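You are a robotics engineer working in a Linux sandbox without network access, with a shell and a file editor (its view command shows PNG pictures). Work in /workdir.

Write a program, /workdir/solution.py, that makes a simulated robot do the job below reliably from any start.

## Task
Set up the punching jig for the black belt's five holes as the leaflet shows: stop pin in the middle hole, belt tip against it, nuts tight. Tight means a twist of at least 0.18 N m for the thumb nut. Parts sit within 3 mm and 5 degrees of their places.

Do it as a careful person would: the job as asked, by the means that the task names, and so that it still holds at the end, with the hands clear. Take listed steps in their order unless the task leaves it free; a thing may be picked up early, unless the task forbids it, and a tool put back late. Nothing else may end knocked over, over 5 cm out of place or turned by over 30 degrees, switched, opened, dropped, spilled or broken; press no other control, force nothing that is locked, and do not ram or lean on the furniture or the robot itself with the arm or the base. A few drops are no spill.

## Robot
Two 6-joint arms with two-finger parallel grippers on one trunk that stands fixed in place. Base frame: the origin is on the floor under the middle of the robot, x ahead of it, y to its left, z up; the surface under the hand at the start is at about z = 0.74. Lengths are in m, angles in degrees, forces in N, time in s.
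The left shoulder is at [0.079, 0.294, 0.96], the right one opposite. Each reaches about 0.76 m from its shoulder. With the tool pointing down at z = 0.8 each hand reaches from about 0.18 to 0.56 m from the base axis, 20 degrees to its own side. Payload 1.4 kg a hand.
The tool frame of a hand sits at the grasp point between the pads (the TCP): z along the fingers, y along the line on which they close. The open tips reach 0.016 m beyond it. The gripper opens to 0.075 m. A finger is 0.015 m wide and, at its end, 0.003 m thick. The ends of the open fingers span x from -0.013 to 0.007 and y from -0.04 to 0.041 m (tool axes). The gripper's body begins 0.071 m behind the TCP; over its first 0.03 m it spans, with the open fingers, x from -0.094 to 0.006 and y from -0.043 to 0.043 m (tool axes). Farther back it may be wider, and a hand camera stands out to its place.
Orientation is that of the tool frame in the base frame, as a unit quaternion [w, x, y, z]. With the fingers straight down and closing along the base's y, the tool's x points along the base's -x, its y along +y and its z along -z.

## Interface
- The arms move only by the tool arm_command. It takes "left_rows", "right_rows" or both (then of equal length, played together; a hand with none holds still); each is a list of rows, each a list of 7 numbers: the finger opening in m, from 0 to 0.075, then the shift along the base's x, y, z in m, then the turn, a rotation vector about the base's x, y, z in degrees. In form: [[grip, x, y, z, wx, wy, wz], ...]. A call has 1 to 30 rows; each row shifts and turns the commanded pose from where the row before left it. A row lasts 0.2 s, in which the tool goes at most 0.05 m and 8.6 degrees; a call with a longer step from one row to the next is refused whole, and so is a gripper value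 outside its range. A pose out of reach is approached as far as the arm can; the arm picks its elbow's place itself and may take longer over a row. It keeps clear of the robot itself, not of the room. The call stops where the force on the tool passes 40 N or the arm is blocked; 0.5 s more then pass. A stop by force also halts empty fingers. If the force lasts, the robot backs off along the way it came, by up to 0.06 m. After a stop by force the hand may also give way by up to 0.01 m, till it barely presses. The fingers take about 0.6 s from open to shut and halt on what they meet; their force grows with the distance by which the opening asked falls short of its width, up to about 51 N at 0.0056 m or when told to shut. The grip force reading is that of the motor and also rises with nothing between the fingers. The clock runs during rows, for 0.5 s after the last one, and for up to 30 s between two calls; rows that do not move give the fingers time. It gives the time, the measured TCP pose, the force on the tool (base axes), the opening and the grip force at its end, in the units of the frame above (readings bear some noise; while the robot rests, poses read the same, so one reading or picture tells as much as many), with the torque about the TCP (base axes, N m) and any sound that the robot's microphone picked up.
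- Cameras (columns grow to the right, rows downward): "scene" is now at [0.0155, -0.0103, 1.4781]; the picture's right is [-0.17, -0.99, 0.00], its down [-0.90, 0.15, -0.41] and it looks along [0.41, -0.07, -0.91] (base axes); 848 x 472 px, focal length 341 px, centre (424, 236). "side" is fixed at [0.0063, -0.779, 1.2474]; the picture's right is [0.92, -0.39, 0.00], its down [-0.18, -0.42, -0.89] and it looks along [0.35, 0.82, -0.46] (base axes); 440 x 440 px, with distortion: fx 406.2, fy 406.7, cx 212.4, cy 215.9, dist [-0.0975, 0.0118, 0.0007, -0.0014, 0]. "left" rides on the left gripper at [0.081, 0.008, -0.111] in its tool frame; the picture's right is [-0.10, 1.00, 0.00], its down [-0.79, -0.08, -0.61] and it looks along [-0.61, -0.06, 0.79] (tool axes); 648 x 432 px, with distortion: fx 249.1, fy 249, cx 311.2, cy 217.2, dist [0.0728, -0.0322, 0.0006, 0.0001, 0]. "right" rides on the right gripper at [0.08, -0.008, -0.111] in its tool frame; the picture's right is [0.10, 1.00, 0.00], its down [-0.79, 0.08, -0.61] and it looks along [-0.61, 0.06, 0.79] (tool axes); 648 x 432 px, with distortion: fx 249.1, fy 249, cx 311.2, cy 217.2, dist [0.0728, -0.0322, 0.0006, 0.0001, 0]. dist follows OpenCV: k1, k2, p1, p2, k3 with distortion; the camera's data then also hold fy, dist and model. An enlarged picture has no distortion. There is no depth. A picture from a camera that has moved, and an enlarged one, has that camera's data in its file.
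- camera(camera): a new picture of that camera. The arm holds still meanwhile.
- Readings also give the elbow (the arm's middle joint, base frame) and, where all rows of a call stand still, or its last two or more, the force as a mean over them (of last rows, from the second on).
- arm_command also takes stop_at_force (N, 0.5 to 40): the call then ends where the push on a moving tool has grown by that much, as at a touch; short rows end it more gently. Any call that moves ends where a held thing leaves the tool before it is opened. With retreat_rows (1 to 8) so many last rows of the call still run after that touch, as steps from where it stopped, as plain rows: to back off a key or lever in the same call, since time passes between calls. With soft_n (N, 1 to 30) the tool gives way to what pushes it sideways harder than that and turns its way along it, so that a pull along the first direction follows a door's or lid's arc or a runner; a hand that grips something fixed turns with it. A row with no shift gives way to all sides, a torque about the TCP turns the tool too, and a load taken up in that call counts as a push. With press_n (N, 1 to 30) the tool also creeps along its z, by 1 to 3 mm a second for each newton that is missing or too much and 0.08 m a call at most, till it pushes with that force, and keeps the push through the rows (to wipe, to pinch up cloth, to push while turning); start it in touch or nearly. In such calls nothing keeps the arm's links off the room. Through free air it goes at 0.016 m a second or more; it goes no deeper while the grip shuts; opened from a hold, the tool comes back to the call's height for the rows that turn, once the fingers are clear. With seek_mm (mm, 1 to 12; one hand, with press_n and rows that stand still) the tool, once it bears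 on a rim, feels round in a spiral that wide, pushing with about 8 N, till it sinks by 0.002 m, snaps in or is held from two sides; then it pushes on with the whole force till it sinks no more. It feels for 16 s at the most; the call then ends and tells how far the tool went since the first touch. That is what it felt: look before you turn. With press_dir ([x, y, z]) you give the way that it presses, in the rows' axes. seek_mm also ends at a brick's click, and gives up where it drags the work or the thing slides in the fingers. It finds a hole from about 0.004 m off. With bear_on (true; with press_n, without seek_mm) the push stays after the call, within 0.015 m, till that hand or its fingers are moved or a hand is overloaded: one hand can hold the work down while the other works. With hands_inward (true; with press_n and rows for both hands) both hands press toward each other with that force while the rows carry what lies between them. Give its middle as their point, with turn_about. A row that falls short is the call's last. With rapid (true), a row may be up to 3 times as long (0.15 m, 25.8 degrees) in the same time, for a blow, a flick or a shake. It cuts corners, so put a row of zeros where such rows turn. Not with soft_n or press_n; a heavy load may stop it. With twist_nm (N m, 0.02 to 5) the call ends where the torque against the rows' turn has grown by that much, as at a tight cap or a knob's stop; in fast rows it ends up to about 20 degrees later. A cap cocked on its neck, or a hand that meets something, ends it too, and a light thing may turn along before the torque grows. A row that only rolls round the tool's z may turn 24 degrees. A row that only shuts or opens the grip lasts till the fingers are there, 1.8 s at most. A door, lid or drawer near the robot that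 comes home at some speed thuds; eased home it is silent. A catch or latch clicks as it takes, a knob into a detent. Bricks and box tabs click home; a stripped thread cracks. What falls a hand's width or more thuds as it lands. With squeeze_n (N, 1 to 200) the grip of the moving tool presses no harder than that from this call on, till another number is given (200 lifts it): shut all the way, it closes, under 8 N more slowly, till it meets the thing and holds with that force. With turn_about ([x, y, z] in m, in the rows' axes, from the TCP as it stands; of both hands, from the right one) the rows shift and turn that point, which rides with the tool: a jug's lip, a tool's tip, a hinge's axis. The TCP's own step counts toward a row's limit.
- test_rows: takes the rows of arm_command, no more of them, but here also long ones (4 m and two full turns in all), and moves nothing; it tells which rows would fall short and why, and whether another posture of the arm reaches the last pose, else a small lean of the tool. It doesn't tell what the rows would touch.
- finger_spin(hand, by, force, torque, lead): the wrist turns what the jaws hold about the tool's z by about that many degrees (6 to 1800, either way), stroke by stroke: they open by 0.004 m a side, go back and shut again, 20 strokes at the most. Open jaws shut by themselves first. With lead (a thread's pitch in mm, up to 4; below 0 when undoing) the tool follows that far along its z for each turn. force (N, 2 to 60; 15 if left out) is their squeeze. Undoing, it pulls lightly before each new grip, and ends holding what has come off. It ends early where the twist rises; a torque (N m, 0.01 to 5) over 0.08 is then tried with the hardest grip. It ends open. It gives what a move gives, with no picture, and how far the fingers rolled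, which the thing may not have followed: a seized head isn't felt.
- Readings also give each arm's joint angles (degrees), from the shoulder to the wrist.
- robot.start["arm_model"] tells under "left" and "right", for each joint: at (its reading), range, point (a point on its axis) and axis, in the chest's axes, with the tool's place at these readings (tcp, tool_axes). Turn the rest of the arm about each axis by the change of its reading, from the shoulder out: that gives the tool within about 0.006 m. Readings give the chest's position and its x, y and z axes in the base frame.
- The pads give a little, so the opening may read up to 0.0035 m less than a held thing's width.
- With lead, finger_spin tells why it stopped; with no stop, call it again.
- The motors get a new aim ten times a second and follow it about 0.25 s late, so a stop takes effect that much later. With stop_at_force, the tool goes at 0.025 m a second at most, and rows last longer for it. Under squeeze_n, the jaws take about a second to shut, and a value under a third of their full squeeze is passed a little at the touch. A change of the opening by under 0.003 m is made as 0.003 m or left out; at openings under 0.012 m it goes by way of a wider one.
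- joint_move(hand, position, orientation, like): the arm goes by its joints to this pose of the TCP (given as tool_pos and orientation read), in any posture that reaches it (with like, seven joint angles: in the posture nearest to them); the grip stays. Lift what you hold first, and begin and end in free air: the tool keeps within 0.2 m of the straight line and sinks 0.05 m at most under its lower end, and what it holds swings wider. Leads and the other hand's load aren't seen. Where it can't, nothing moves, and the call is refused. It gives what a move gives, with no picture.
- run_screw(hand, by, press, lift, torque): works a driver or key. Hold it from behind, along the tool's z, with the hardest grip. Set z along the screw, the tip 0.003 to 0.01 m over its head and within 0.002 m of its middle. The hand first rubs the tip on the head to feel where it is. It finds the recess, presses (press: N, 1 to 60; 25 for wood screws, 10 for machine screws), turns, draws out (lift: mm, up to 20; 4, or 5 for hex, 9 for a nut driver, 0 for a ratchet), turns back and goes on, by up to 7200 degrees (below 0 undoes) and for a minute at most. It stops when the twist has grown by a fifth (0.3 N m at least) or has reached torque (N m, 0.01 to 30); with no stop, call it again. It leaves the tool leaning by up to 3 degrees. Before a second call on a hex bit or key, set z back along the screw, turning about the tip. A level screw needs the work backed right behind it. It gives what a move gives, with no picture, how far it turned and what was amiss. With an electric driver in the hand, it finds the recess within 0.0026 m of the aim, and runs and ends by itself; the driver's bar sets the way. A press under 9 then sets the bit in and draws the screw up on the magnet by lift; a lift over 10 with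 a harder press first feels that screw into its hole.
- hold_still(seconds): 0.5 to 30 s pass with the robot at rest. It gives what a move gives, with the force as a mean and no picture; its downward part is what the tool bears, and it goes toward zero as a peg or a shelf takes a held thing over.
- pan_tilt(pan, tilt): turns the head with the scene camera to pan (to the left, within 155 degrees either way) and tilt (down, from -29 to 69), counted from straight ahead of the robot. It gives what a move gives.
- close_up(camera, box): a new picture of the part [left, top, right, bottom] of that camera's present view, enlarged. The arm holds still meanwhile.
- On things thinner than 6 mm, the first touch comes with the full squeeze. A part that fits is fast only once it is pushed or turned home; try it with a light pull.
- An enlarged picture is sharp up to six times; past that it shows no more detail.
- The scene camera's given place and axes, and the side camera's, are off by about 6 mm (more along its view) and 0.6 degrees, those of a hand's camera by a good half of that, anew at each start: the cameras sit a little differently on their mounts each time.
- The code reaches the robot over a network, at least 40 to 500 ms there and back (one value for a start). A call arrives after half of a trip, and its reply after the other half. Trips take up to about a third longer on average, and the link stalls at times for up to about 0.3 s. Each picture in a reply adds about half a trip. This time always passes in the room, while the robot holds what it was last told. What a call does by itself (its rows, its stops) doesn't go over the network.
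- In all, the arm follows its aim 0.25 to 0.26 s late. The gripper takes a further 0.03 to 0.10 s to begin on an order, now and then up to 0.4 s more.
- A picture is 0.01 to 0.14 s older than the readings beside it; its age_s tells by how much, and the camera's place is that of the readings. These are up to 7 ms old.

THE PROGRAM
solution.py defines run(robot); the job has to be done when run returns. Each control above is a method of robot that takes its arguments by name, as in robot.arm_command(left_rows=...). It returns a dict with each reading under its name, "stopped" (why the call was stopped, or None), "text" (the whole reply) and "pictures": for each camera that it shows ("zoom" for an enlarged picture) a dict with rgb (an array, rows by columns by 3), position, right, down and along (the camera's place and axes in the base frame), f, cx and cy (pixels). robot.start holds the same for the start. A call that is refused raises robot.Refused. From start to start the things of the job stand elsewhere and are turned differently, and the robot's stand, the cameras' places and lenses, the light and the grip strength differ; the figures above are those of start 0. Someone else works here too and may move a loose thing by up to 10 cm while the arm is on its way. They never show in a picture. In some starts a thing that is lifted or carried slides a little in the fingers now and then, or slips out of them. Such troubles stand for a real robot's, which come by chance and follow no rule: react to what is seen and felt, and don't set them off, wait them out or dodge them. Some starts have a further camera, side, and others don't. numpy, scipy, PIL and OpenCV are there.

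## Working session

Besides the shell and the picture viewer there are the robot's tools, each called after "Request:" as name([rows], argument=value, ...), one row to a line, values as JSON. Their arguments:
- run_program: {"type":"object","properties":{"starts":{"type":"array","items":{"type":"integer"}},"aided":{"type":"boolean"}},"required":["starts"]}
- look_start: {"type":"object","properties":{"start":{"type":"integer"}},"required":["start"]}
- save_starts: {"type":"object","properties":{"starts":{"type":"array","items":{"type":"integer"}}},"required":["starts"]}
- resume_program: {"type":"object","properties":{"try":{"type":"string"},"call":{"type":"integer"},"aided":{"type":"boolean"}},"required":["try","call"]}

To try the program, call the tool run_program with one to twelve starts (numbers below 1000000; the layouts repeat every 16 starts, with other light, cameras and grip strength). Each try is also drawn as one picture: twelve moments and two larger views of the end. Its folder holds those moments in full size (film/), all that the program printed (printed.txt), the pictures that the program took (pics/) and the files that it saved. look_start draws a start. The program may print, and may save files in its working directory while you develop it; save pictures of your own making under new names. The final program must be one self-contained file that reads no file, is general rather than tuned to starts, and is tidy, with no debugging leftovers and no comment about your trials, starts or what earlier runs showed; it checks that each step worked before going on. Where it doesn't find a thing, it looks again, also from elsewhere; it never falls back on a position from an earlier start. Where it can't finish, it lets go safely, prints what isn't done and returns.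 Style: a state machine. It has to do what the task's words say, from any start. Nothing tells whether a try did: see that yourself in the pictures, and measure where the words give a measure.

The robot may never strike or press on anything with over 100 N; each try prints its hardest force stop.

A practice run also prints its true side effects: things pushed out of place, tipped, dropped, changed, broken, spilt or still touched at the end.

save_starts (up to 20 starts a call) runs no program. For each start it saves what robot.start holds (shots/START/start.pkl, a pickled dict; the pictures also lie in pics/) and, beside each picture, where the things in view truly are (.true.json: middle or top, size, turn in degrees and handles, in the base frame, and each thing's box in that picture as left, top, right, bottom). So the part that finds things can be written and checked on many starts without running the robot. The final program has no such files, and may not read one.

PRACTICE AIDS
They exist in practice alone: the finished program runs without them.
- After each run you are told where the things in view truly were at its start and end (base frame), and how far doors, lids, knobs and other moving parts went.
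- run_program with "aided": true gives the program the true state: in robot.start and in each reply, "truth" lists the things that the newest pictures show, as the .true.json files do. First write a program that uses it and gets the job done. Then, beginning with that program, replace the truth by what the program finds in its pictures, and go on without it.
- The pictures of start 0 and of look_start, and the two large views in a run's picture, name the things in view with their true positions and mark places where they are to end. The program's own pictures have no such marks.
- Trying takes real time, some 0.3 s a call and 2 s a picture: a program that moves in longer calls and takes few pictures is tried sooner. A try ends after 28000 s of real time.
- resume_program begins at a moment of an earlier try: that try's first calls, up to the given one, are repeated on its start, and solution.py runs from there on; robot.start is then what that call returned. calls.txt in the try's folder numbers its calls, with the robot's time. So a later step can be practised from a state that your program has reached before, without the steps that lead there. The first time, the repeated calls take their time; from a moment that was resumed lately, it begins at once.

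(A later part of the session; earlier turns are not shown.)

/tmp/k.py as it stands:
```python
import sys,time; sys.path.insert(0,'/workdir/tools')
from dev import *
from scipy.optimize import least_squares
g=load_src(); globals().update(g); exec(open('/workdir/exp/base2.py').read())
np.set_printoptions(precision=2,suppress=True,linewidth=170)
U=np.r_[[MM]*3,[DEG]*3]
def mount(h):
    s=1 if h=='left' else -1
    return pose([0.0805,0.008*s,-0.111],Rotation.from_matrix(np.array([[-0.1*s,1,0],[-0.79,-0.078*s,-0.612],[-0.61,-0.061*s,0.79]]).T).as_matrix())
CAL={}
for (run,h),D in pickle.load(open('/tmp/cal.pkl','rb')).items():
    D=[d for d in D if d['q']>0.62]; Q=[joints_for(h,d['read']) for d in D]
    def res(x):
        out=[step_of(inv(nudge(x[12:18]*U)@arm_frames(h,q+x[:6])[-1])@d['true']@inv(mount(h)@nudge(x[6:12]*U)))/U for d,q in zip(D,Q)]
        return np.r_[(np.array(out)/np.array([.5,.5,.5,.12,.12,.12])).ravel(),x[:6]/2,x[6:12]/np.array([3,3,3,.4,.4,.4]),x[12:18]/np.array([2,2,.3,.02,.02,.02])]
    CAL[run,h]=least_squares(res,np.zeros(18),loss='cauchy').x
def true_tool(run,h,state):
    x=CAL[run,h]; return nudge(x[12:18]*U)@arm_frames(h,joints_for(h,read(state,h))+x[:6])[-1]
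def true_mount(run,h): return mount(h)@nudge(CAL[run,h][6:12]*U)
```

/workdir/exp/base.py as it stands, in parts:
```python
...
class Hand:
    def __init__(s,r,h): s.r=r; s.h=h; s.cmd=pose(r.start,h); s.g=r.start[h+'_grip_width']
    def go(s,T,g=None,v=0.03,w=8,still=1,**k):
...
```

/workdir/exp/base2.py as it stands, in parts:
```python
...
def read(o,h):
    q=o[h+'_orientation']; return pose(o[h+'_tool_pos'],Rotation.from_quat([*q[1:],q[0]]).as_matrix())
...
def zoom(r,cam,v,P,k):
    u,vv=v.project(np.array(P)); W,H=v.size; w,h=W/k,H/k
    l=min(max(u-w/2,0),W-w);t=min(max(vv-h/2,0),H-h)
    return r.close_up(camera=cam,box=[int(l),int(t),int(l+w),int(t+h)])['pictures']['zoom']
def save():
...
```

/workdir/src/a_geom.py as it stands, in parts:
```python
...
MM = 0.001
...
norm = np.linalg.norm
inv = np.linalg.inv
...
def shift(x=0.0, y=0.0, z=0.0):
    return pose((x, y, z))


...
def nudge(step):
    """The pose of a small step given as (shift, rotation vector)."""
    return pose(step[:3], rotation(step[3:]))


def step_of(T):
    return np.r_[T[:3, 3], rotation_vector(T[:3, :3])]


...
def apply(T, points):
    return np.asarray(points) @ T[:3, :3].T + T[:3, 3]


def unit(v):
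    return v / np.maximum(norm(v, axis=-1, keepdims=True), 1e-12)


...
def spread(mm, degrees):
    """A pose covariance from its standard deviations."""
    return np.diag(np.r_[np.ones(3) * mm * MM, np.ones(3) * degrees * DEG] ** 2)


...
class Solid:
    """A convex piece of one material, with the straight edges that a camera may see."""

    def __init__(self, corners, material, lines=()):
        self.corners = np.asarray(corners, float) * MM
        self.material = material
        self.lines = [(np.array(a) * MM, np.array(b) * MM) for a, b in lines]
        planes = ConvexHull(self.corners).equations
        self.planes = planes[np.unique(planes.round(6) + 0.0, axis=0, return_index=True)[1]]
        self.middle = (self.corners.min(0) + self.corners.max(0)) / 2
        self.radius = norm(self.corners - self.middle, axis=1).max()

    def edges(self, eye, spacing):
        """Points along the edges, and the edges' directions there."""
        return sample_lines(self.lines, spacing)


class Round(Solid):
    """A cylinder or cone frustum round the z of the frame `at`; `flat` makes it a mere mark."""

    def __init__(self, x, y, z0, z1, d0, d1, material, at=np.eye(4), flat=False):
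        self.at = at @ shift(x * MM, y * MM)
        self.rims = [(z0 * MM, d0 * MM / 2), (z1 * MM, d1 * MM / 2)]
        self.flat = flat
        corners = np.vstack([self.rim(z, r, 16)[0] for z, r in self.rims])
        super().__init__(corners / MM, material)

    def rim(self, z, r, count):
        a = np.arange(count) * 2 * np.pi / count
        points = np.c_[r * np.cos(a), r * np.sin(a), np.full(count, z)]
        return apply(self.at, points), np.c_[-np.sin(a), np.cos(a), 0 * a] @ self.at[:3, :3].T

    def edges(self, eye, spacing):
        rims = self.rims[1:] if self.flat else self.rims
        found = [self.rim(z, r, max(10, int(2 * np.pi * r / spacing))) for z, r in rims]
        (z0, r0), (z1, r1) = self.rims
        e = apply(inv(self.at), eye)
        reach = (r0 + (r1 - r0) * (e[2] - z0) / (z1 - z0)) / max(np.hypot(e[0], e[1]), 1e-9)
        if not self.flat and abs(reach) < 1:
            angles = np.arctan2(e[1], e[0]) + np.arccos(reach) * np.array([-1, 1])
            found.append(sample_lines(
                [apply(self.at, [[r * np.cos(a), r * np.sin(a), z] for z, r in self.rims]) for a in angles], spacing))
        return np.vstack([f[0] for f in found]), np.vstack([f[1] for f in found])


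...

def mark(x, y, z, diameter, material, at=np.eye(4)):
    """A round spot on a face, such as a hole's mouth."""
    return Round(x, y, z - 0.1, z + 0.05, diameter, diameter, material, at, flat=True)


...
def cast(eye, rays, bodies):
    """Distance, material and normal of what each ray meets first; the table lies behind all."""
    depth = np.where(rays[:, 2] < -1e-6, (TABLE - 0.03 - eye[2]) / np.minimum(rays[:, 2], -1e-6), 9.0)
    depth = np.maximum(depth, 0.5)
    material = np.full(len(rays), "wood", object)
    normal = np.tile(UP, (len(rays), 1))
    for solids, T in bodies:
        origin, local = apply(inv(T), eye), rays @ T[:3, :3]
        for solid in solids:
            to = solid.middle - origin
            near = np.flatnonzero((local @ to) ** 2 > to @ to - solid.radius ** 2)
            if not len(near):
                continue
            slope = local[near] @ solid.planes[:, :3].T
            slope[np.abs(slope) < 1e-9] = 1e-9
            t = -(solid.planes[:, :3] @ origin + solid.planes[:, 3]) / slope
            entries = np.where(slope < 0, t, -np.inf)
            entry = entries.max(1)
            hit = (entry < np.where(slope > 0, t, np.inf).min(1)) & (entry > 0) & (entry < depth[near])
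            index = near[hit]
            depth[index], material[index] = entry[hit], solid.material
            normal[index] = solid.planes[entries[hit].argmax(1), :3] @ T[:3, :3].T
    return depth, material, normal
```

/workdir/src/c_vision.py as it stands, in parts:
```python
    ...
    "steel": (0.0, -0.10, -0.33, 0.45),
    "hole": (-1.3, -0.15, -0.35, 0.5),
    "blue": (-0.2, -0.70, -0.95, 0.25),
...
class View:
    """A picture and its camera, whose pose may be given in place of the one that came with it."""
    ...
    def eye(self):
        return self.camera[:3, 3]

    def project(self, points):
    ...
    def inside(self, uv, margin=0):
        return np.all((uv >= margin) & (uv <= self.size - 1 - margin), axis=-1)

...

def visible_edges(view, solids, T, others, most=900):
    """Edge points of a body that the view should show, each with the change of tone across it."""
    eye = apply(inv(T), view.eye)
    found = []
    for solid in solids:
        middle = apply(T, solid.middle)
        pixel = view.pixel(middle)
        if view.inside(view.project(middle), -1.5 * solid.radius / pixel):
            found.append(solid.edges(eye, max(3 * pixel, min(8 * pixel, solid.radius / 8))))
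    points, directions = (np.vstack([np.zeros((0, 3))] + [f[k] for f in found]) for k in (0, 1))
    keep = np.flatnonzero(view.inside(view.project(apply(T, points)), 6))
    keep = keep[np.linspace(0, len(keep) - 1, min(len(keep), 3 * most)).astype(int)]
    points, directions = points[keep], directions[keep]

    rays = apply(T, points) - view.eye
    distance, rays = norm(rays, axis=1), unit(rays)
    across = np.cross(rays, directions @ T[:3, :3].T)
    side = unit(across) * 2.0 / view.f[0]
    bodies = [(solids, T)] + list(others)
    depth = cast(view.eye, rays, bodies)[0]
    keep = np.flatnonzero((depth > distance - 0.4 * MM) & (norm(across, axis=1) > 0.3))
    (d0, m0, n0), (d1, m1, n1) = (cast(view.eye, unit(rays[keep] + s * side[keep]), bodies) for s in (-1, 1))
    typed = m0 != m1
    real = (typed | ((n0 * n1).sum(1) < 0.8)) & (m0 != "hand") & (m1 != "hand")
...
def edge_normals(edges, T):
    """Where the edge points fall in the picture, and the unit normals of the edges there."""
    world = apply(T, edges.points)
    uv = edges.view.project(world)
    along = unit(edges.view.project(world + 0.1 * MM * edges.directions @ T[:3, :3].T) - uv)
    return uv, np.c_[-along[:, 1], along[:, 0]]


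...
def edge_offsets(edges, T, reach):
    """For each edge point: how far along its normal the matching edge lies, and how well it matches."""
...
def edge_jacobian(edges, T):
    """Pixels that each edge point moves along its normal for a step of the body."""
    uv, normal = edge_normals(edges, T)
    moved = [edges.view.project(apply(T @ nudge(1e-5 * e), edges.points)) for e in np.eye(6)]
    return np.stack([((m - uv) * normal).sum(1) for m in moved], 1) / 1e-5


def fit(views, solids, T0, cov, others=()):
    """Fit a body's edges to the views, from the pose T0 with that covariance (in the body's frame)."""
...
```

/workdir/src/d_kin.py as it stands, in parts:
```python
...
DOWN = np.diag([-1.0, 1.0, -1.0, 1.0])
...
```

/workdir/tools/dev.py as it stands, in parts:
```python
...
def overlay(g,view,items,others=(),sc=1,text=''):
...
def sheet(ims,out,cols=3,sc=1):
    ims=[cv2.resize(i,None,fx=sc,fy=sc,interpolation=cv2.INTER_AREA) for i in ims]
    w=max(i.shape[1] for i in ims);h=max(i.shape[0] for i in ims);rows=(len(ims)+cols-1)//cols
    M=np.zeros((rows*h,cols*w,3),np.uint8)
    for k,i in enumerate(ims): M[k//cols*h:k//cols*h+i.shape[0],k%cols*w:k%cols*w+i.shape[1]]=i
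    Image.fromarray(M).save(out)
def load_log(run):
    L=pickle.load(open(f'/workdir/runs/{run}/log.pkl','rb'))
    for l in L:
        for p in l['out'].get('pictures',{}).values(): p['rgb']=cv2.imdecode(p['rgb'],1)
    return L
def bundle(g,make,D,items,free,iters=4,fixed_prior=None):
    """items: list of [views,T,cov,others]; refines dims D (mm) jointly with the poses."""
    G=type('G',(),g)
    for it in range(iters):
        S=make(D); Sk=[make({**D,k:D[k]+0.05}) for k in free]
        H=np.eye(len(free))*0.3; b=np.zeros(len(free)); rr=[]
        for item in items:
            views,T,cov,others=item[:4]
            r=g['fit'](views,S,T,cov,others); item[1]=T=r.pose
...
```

View /tmp/m.png

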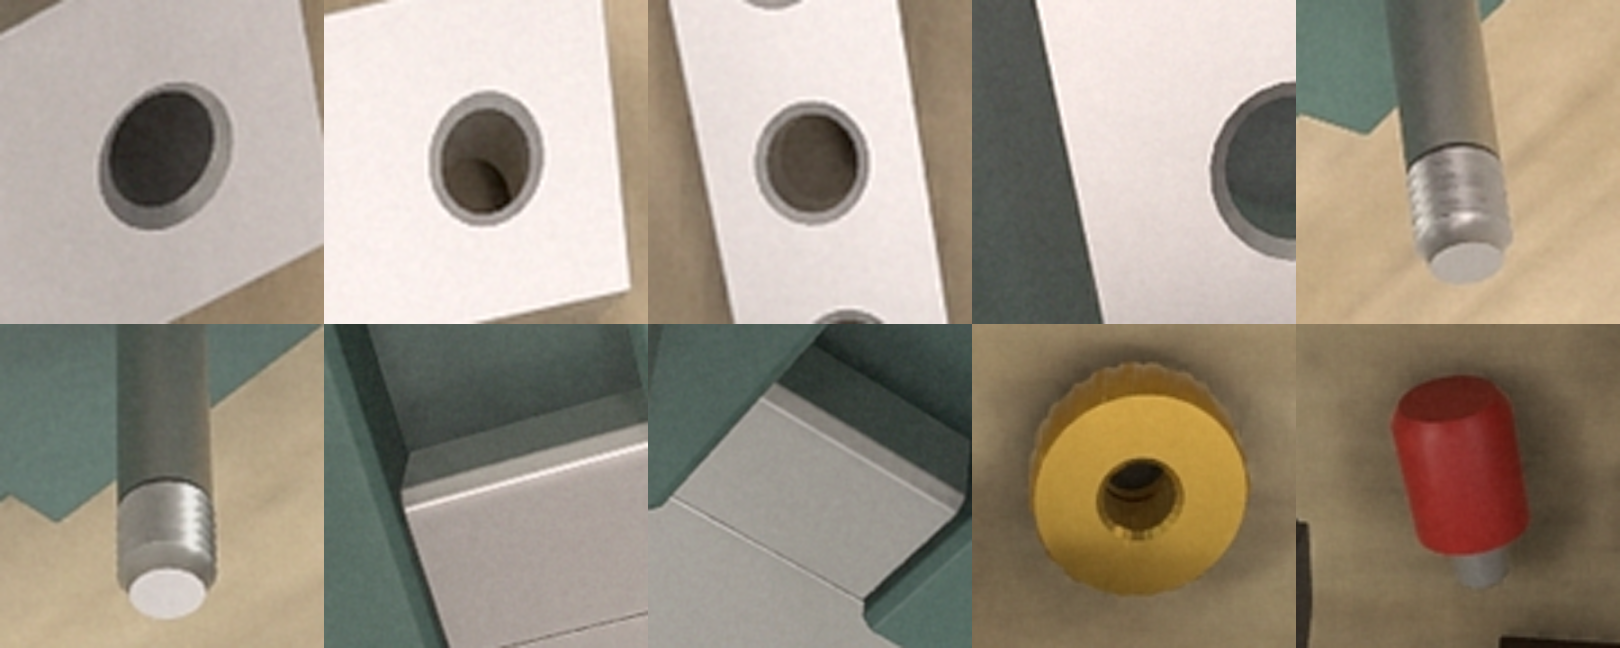

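```bash
cd /workdir; python3 - <<'E'
import re
s=open('src/a_geom.py').read()
s=s.replace('''    """A convex piece of one material, with the straight edges that a camera may see."""

''','''    """A convex piece of one material, with the straight edges that a camera may see."""

    flat = False  # a mere mark on another piece's face
    sunk = 0.0  # how far behind that face it still shows

''')
s=s.replace('''; `flat` makes it a mere mark."""

    def __init__(self, x, y, z0, z1, d0, d1, material, at=np.eye(4), flat=False):''','''."""

    def __init__(self, x, y, z0, z1, d0, d1, material, at=np.eye(4)):''').replace("        self.flat = flat\n","")
s=s.replace('''def mark(x, y, z, diameter, material, at=np.eye(4)):
    """A round spot on a face, such as a hole's mouth."""
    return Round(x, y, z - 0.1, z + 0.05, diameter, diameter, material, at, flat=True)
''','''def mark(x, y, z, diameter, material, at=np.eye(4), depth=0.0):
    """A round spot on a face, or that far under it."""
    spot = Round(x, y, z - depth - 0.1, z - depth + 0.05, diameter, diameter, material, at)
    spot.flat, spot.sunk = True, 1.8 * depth * MM
    return spot


def bore(x, y, z, mouth, diameter, at=np.eye(4), materials=("bevel", "hole")):
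    """The look of a chamfered hole."""
    return [mark(x, y, z, mouth, materials[0], at), mark(x, y, z, diameter, materials[1], at, (mouth - diameter) / 2)]
''')
s=s.replace('''            hit = (entry < np.where(slope > 0, t, np.inf).min(1)) & (entry > 0) & (entry < depth[near])
            index = near[hit]
            depth[index], material[index] = entry[hit], solid.material''','''            hit = (entry < np.where(slope > 0, t, np.inf).min(1)) & (entry > 0) & (entry - solid.sunk < depth[near])
            index = near[hit]
            depth[index], material[index] = entry[hit] - solid.sunk, solid.material''')
open('src/a_geom.py','w').write(s)
s=open('src/c_vision.py').read()
s=s.replace('''            found.append(solid.edges(eye, max(3 * pixel, min(8 * pixel, solid.radius / 8))))
    points, directions = (np.vstack([np.zeros((0, 3))] + [f[k] for f in found]) for k in (0, 1))
    keep = np.flatnonzero(view.inside(view.project(apply(T, points)), 6))
    keep = keep[np.linspace(0, len(keep) - 1, min(len(keep), 3 * most)).astype(int)]
    points, directions = points[keep], directions[keep]

    rays = apply(T, points) - view.eye
    distance, rays = norm(rays, axis=1), unit(rays)''','''            points, directions = solid.edges(eye, max(3 * pixel, min(8 * pixel, solid.radius / 8)))
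            found.append(np.c_[points, directions, np.full(len(points), solid.sunk)])
    found = np.vstack(found)
    found = found[view.inside(view.project(apply(T, found[:, :3])), 6)]
    found = found[np.linspace(0, len(found) - 1, min(len(found), most)).astype(int)]
    points, directions = found[:, :3], found[:, 3:6]

    rays = apply(T, points) - view.eye
    distance, rays = norm(rays, axis=1) - found[:, 6], unit(rays)''').replace("    found = []\n    for solid in solids:","    found = [np.zeros((0, 7))]\n    for solid in solids:").replace("most=900","most=2400")
s=s.replace('''    "hole": (''','''    "bevel": (-0.5, -0.10, -0.30, 0.45),
    "finger": (-1.2, -0.10, -0.35, 0.4),
    "rod": (-0.4, -0.03, -0.18, 0.45),
    "brass bore": (-1.0, 0.15, 0.5, 0.45),
    "hole": (''')
open('src/c_vision.py','w').write(s)
E
sed -i 's/def bundle(g,make,D,items,free,iters=4,fixed_prior=None):/def bundle(g,make,D,items,free,iters=4):/' tools/dev.py
cat > /tmp/t.py <<'E'
exec(open('/tmp/k.py').read())
def finger_pair(d,w):
    out=[]
    for s in(-1,1):
        def ring(z,xb,t,tb): return [(d['xf'],s*(w+d['y0']),z),(d['xf'],s*(w+t),z),(xb,s*(w+tb),z),(xb,s*(w+d['y0']),z)]
        R=[ring(d['z0'],d['b0'],d['t0'],d['t0']),ring(d['z1'],d['b1'],d['t1'],d['t1']),ring(-45,d['b2'],d['t2'],d['t2'])]
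        for a,b in zip(R,R[1:]):
            lines=[(a[1],b[1]),(a[3],b[3])]+([(a[0],a[1]),(a[0],a[3])] if a is R[0] else [])
            out.append(Solid(a+b,'finger',lines))
    return out
D=dict(xf=5,y0=0,z0=16,b0=-6,t0=2.5,z1=-12,b1=-31,t1=6.5,b2=-62,t2=20)
# stack the three openings of one hand as three far-apart copies is awkward: do a joint GN by hand
data=[]
for run in ('006_start1','006_start4','006_start13'):
    LL=load_log(run)
    for h in('left','right'):
        data.append([run,h,[(l['out']['pictures']['zoom'],l['state'][h+'_grip_width']*500) for l in LL if l['name']=='close_up' and l['args']['camera']==h and 500<l['out']['pictures']['zoom']['f']<1000],None])
W=shift(0,0,0.9)@DOWN
for d in data: d[2]=[(View(p,W@mount(d[1])),w) for p,w in d[2]]; d[3]=W@mount(d[1])@inv(true_mount(d[0],d[1]))
from scipy.spatial import cKDTree
free=[k for k in D if k not in('xf','z0')]
dense=lambda SS:np.vstack([a+(c-a)*np.linspace(0.002,0.998,120)[:,None] for s in SS for a,c in s.lines])
cov=spread(3,0.25)
for it in range(7):
    H=np.eye(len(free))*0.1;b=np.zeros(len(free));rr=[]
    for d in data:
        T=d[3]
        if it==0: T=d[3]=fit([d[2][0][0]],finger_pair(D,d[2][0][1]),T,cov).pose
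        A=[];B=[];O=[];Wt=[]
        for v,w in d[2]:
            S=finger_pair(D,w); e=visible_edges(v,S,T,()); off,m=edge_offsets(e,T,10 if it<3 else 4); uv,n=edge_normals(e,T)
            P0=dense(S); idx=cKDTree(P0).query(e.points)[1]
            B.append(np.stack([((v.project(apply(T,e.points+dense(finger_pair({**D,k:D[k]+.05},w))[idx]-P0[idx]))-uv)*n).sum(1)/.05 for k in free],1)); A.append(edge_jacobian(e,T));O.append(off);Wt.append(m/(1+(off/(6 if it<3 else 2))**2)**2*0.3)
        A,B,O,Wt=np.vstack(A),np.vstack(B),np.hstack(O),np.hstack(Wt)
        P=inv(spread(3,0.1)); dr=step_of(inv(W@mount(d[1])@inv(true_mount(d[0],d[1])))@T)
        Hp=A.T@(A*Wt[:,None])+P; C=B.T@(A*Wt[:,None]); gp=A.T@(Wt*O)-P@dr
        H+=B.T@(B*Wt[:,None])-C@np.linalg.solve(Hp,C.T); b+=B.T@(Wt*O)-C@np.linalg.solve(Hp,gp); d.append((Hp,gp,C)); rr.append(np.sqrt(np.average(O**2,weights=Wt)))
    x=np.linalg.solve(H,b)
    for k,y in zip(free,x): D[k]+=y
    for d in data: Hp,gp,C=d.pop(); d[3]=d[3]@nudge(np.linalg.solve(Hp,gp-C.T@x))
    print(np.round(rr,2),{k:round(float(v),2) for k,v in D.items()})
for d in data: print(d[0],d[1],step_of(inv(W@mount(d[1])@inv(true_mount(d[0],d[1])))@d[3])/U, step_of(inv(mount(d[1]))@inv(d[3])@W@mount(d[1]))/U)
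sheet([overlay(g,v,[(finger_pair(D,w),data[0][3])]) for v,w in data[0][2]],'/tmp/m.png',3,0.9)
E
python3 /tmp/t.py
```

```text
[1.8  1.82 1.83 2.01 1.86 2.06] {'xf': 5.0, 'y0': 0.16, 'z0': 16.0, 'b0': -7.62, 't0': 2.59, 'z1': -11.21, 'b1': -27.58, 't1': 7.53, 'b2': -52.37, 't2': 21.65}
[0.59 0.55 0.64 0.75 0.63 0.78] {'xf': 5.0, 'y0': 0.2, 'z0': 16.0, 'b0': -7.81, 't0': 2.73, 'z1': -11.4, 'b1': -27.98, 't1': 7.68, 'b2': -45.38, 't2': 21.77}
[0.5  0.45 0.56 0.67 0.57 0.67] {'xf': 5.0, 'y0': 0.21, 'z0': 16.0, 'b0': -7.85, 't0': 2.73, 'z1': -11.45, 'b1': -28.11, 't1': 7.69, 'b2': -43.63, 't2': 21.77}
[0.36 0.31 0.38 0.4  0.42 0.43] {'xf': 5.0, 'y0': 0.16, 'z0': 16.0, 'b0': -7.68, 't0': 2.73, 'z1': -11.39, 'b1': -27.94, 't1': 7.68, 'b2': -42.53, 't2': 21.79}
[0.34 0.3  0.37 0.38 0.41 0.44] {'xf': 5.0, 'y0': 0.14, 'z0': 16.0, 'b0': -7.58, 't0': 2.73, 'z1': -11.37, 'b1': -27.91, 't1': 7.68, 'b2': -41.89, 't2': 21.8}
[0.34 0.29 0.36 0.37 0.4  0.43] {'xf': 5.0, 'y0': 0.13, 'z0': 16.0, 'b0': -7.53, 't0': 2.73, 'z1': -11.36, 'b1': -27.9, 't1': 7.68, 'b2': -41.58, 't2': 21.8}
[0.34 0.29 0.36 0.37 0.4  0.44] {'xf': 5.0, 'y0': 0.13, 'z0': 16.0, 'b0': -7.51, 't0': 2.74, 'z1': -11.35, 'b1': -27.9, 't1': 7.68, 'b2': -41.49, 't2': 21.8}
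006_start1 left [ 0.8   0.27 -2.76 -0.01 -0.   -0.  ] [-1.46 -1.14 -2.63 -0.02 -0.13 -0.08]
006_start1 right [ 1.21 -0.13 -1.12  0.01 -0.    0.  ] [-3.41 -4.55 -1.79 -0.09 -0.11  0.06]
006_start4 left [ 1.   -0.05 -0.29  0.03 -0.02 -0.06] [ 3.08  1.31  1.73  0.11 -0.15 -0.05]
006_start4 right [ 1.03 -0.31 -0.41  0.02 -0.02 -0.08] [-0.32  3.58  4.04 -0.03 -0.14  0.06]
006_start13 left [ 1.5   0.05  2.06 -0.1   0.    0.14] [ 1.83  1.76 -0.41  0.1  -0.21 -0.31]
006_start13 right [ 1.14  0.29 -3.36 -0.03 -0.05  0.16] [-0.63  1.12  5.37 -0.19 -0.15 -0.22]
```

View /tmp/m.png

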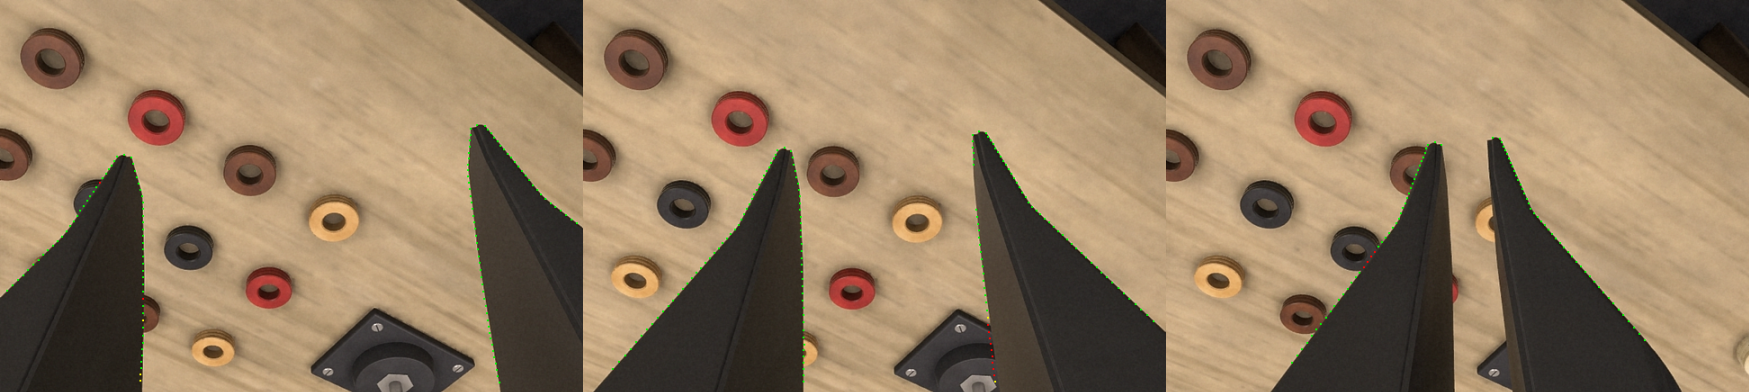

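```bash
cd /workdir && ls -la . src tools exp && wc -l src/*.py tools/*.py exp/*.py
```

```text
.:
total 68
drwxr-xr-x  9 agent agent  4096 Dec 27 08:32 .
drwxr-xr-x 22 root  root   4096 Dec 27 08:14 ..
drwxr-xr-x  2 agent agent  4096 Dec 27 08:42 exp
drwxr-xr-x  2 agent agent  4096 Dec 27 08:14 pics
drwxr-xr-x 11 agent agent  4096 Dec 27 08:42 runs
drwxr-xr-x 18 agent agent  4096 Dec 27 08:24 shots
-rw-r--r--  1 agent agent 25754 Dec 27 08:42 solution.py
drwxr-xr-x  2 agent agent  4096 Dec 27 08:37 src
drwxr-xr-x  3 agent agent  4096 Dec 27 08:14 start0
drwxr-xr-x  2 agent agent  4096 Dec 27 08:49 tools

exp:
total 24
drwxr-xr-x 2 agent agent 4096 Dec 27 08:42 .
drwxr-xr-x 9 agent agent 4096 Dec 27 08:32 ..
-rw-r--r-- 1 agent agent 1985 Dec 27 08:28 base.py
-rw-r--r-- 1 agent agent 2108 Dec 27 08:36 base2.py
-rw-r--r-- 1 agent agent 1632 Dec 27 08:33 cal.py
-rw-r--r-- 1 agent agent 2147 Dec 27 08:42 geo.py

src:
total 36
drwxr-xr-x 2 agent agent  4096 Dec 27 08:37 .
drwxr-xr-x 9 agent agent  4096 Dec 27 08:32 ..
-rw-r--r-- 1 agent agent  7444 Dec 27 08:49 a_geom.py
-rw-r--r-- 1 agent agent  1193 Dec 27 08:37 b_parts.py
-rw-r--r-- 1 agent agent 10460 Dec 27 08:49 c_vision.py
-rw-r--r-- 1 agent agent  3012 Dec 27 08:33 d_kin.py

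tools:
total 16
drwxr-xr-x 2 agent agent 4096 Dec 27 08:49 .
drwxr-xr-x 9 agent agent 4096 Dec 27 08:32 ..
-rw-r--r-- 1 agent agent 3967 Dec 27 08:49 dev.py
-rw-r--r-- 1 agent agent  539 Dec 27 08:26 mont.py
  204 src/a_geom.py
   25 src/b_parts.py
  210 src/c_vision.py
   68 src/d_kin.py
   73 tools/dev.py
   12 tools/mont.py
   37 exp/base.py
   43 exp/base2.py
   34 exp/cal.py
   36 exp/geo.py
  742 total
```

```bash
cd /workdir && cat src/a_geom.py src/b_parts.py
```

```text
import itertools
from collections import namedtuple

import cv2
import numpy as np
from scipy.spatial import ConvexHull
from scipy.spatial.transform import Rotation

MM = 0.001
DEG = np.pi / 180
TABLE = 0.74
UP = np.array([0.0, 0.0, 1.0])

norm = np.linalg.norm
inv = np.linalg.inv


# ---------------------------------------------------------------- poses

def pose(p=(0, 0, 0), rot=None):
    T = np.eye(4)
    T[:3, 3] = p
    if rot is not None:
        T[:3, :3] = rot
    return T


def shift(x=0.0, y=0.0, z=0.0):
    return pose((x, y, z))


def rotation(vector):
    return cv2.Rodrigues(np.asarray(vector, float))[0]


def rotation_vector(rot):
    return Rotation.from_matrix(rot).as_rotvec()


def turn(axis, degrees):
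    return pose(rot=rotation(np.eye(3)["xyz".index(axis)] * degrees * DEG))


def nudge(step):
    """The pose of a small step given as (shift, rotation vector)."""
    return pose(step[:3], rotation(step[3:]))


def step_of(T):
    return np.r_[T[:3, 3], rotation_vector(T[:3, :3])]


def carry_step(T):
    """The matrix that takes a step in the frame T to the frame in which T is given."""
    A = np.zeros((6, 6))
    A[:3, :3] = A[3:, 3:] = T[:3, :3]
    A[:3, 3:] = np.cross(T[:3, 3], T[:3, :3], axisb=0, axisc=0)
    return A


def apply(T, points):
    return np.asarray(points) @ T[:3, :3].T + T[:3, 3]


def unit(v):
    return v / np.maximum(norm(v, axis=-1, keepdims=True), 1e-12)


def heading(T):
    return np.arctan2(T[1, 0], T[0, 0]) / DEG


def gap(A, B):
    """Distance in m and angle in degrees between two poses."""
    return norm(A[:3, 3] - B[:3, 3]), norm(rotation_vector(A[:3, :3].T @ B[:3, :3])) / DEG


def blend(A, B, share):
    rot = rotation(share * rotation_vector(B[:3, :3] @ A[:3, :3].T)) @ A[:3, :3]
    return pose(A[:3, 3] + share * (B[:3, 3] - A[:3, 3]), rot)


def frame_along(z, p=(0, 0, 0)):
    """The frame at p whose z is the given direction, turned no more than that needs."""
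    z = unit(np.asarray(z, float))
    axis = np.cross(UP, z)
    axis = unit(axis) if norm(axis) > 1e-9 else np.array([1.0, 0, 0])
    return pose(p, rotation(axis * np.arccos(np.clip(z[2], -1, 1))))


def spread(mm, degrees):
    """A pose covariance from its standard deviations."""
    return np.diag(np.r_[np.ones(3) * mm * MM, np.ones(3) * degrees * DEG] ** 2)


# ---------------------------------------------------------------- shapes (sizes in mm)

class Solid:
    """A convex piece of one material, with the straight edges that a camera may see."""

    flat = False  # a mere mark on another piece's face
    sunk = 0.0  # how far behind that face it still shows

    def __init__(self, corners, material, lines=()):
        self.corners = np.asarray(corners, float) * MM
        self.material = material
        self.lines = [(np.array(a) * MM, np.array(b) * MM) for a, b in lines]
        planes = ConvexHull(self.corners).equations
        self.planes = planes[np.unique(planes.round(6) + 0.0, axis=0, return_index=True)[1]]
        self.middle = (self.corners.min(0) + self.corners.max(0)) / 2
        self.radius = norm(self.corners - self.middle, axis=1).max()

    def edges(self, eye, spacing):
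        """Points along the edges, and the edges' directions there."""
        return sample_lines(self.lines, spacing)


class Round(Solid):
    """A cylinder or cone frustum round the z of the frame `at`."""

    def __init__(self, x, y, z0, z1, d0, d1, material, at=np.eye(4)):
        self.at = at @ shift(x * MM, y * MM)
        self.rims = [(z0 * MM, d0 * MM / 2), (z1 * MM, d1 * MM / 2)]
        corners = np.vstack([self.rim(z, r, 16)[0] for z, r in self.rims])
        super().__init__(corners / MM, material)

    def rim(self, z, r, count):
        a = np.arange(count) * 2 * np.pi / count
        points = np.c_[r * np.cos(a), r * np.sin(a), np.full(count, z)]
        return apply(self.at, points), np.c_[-np.sin(a), np.cos(a), 0 * a] @ self.at[:3, :3].T

    def edges(self, eye, spacing):
        rims = self.rims[1:] if self.flat else self.rims
        found = [self.rim(z, r, max(10, int(2 * np.pi * r / spacing))) for z, r in rims]
        (z0, r0), (z1, r1) = self.rims
        e = apply(inv(self.at), eye)
        reach = (r0 + (r1 - r0) * (e[2] - z0) / (z1 - z0)) / max(np.hypot(e[0], e[1]), 1e-9)
        if not self.flat and abs(reach) < 1:
            angles = np.arctan2(e[1], e[0]) + np.arccos(reach) * np.array([-1, 1])
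            found.append(sample_lines(
                [apply(self.at, [[r * np.cos(a), r * np.sin(a), z] for z, r in self.rims]) for a in angles], spacing))
        return np.vstack([f[0] for f in found]), np.vstack([f[1] for f in found])


def sample_lines(lines, spacing):
    points, directions = [np.zeros((0, 3))], [np.zeros((0, 3))]
    for a, b in lines:
        count = int(norm(b - a) / spacing)
        points.append(a + (b - a) * ((np.arange(count) + 0.5) / max(count, 1))[:, None])
        directions.append(np.tile(unit(b - a), (count, 1)))
    return np.vstack(points), np.vstack(directions)


def prism(outline, z0, z1, material):
    low, high = ([(x, y, z) for x, y in outline] for z in (z0, z1))
    lines = [(ring[i - 1], ring[i]) for ring in (low, high) for i in range(len(ring))] + list(zip(low, high))
    return Solid(low + high, material, lines)


def box(x0, x1, y0, y1, z0, z1, material):
    return prism([(x0, y0), (x1, y0), (x1, y1), (x0, y1)], z0, z1, material)


def mark(x, y, z, diameter, material, at=np.eye(4), depth=0.0):
    """A round spot on a face, or that far under it."""
    spot = Round(x, y, z - depth - 0.1, z - depth + 0.05, diameter, diameter, material, at)
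    spot.flat, spot.sunk = True, 1.8 * depth * MM
    return spot


def bore(x, y, z, mouth, diameter, at=np.eye(4), materials=("bevel", "hole")):
    """The look of a chamfered hole."""
    return [mark(x, y, z, mouth, materials[0], at), mark(x, y, z, diameter, materials[1], at, (mouth - diameter) / 2)]


def lathe(x, y, profile, material, at=np.eye(4)):
    """A turned piece from its (height, diameter) profile."""
    return [Round(x, y, z0, z1, d0, d1, material, at)
            for (z0, d0), (z1, d1) in zip(profile, profile[1:]) if z1 > z0]


def cast(eye, rays, bodies):
    """Distance, material and normal of what each ray meets first; the table lies behind all."""
    depth = np.where(rays[:, 2] < -1e-6, (TABLE - 0.03 - eye[2]) / np.minimum(rays[:, 2], -1e-6), 9.0)
    depth = np.maximum(depth, 0.5)
    material = np.full(len(rays), "wood", object)
    normal = np.tile(UP, (len(rays), 1))
    for solids, T in bodies:
        origin, local = apply(inv(T), eye), rays @ T[:3, :3]
        for solid in solids:
            to = solid.middle - origin
            near = np.flatnonzero((local @ to) ** 2 > to @ to - solid.radius ** 2)
            if not len(near):
                continue
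            slope = local[near] @ solid.planes[:, :3].T
            slope[np.abs(slope) < 1e-9] = 1e-9
            t = -(solid.planes[:, :3] @ origin + solid.planes[:, 3]) / slope
            entries = np.where(slope < 0, t, -np.inf)
            entry = entries.max(1)
            hit = (entry < np.where(slope > 0, t, np.inf).min(1)) & (entry > 0) & (entry - solid.sunk < depth[near])
            index = near[hit]
            depth[index], material[index] = entry[hit] - solid.sunk, solid.material
            normal[index] = solid.planes[entries[hit].argmax(1), :3] @ T[:3, :3].T
    return depth, material, normal


# ---------------------------------------------------------------- the jig and its parts (sizes in mm)
# The jig's x runs along the channel from the stop to the belt's coil; its origin lies on the table
# under the pad's middle. Each part's frame is its middle, with the jig's axes when it is in place.

PLATE_TOP, BED_TOP, BLOCK_TOP, STUD_TOP = 8.0, 18.3, 22.3, 59.5
STUDS = ((-60.0, 31.0), (60.0, -31.0))
STOP_X = -114.0


def jig_solids():
    solids = [box(-144.7, 159.6, -49.8, 49.8, 0, PLATE_TOP, "green"),
              box(-145.1, -66.3, -13.2, 13.2, PLATE_TOP, BED_TOP, "steel"),
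              box(66.3, 84.9, -13.2, 13.2, PLATE_TOP, BED_TOP, "steel"),
              box(84.9, 154.8, -22, 22, PLATE_TOP, BED_TOP, "steel")]
    for a, b in itertools.product((-1, 1), (-1, 1)):
        solids.append(box(30.1 * a, 84.9 * a, 14 * b, 45.8 * b, PLATE_TOP, BLOCK_TOP, "green"))
        solids.append(mark(7 + 139 * a, 37 * b, PLATE_TOP + 0.7, 7.8, "steel"))
    for x, y in STUDS:
        solids += lathe(x, y, [(BLOCK_TOP, 7.6), (STUD_TOP - 1.4, 7.6), (STUD_TOP, 6)], "steel")
    return solids + [mark(STOP_X + 16 * k, 0, BED_TOP, 8.2, "hole") for k in (-1, 0, 1)]


JIG = jig_solids()
```

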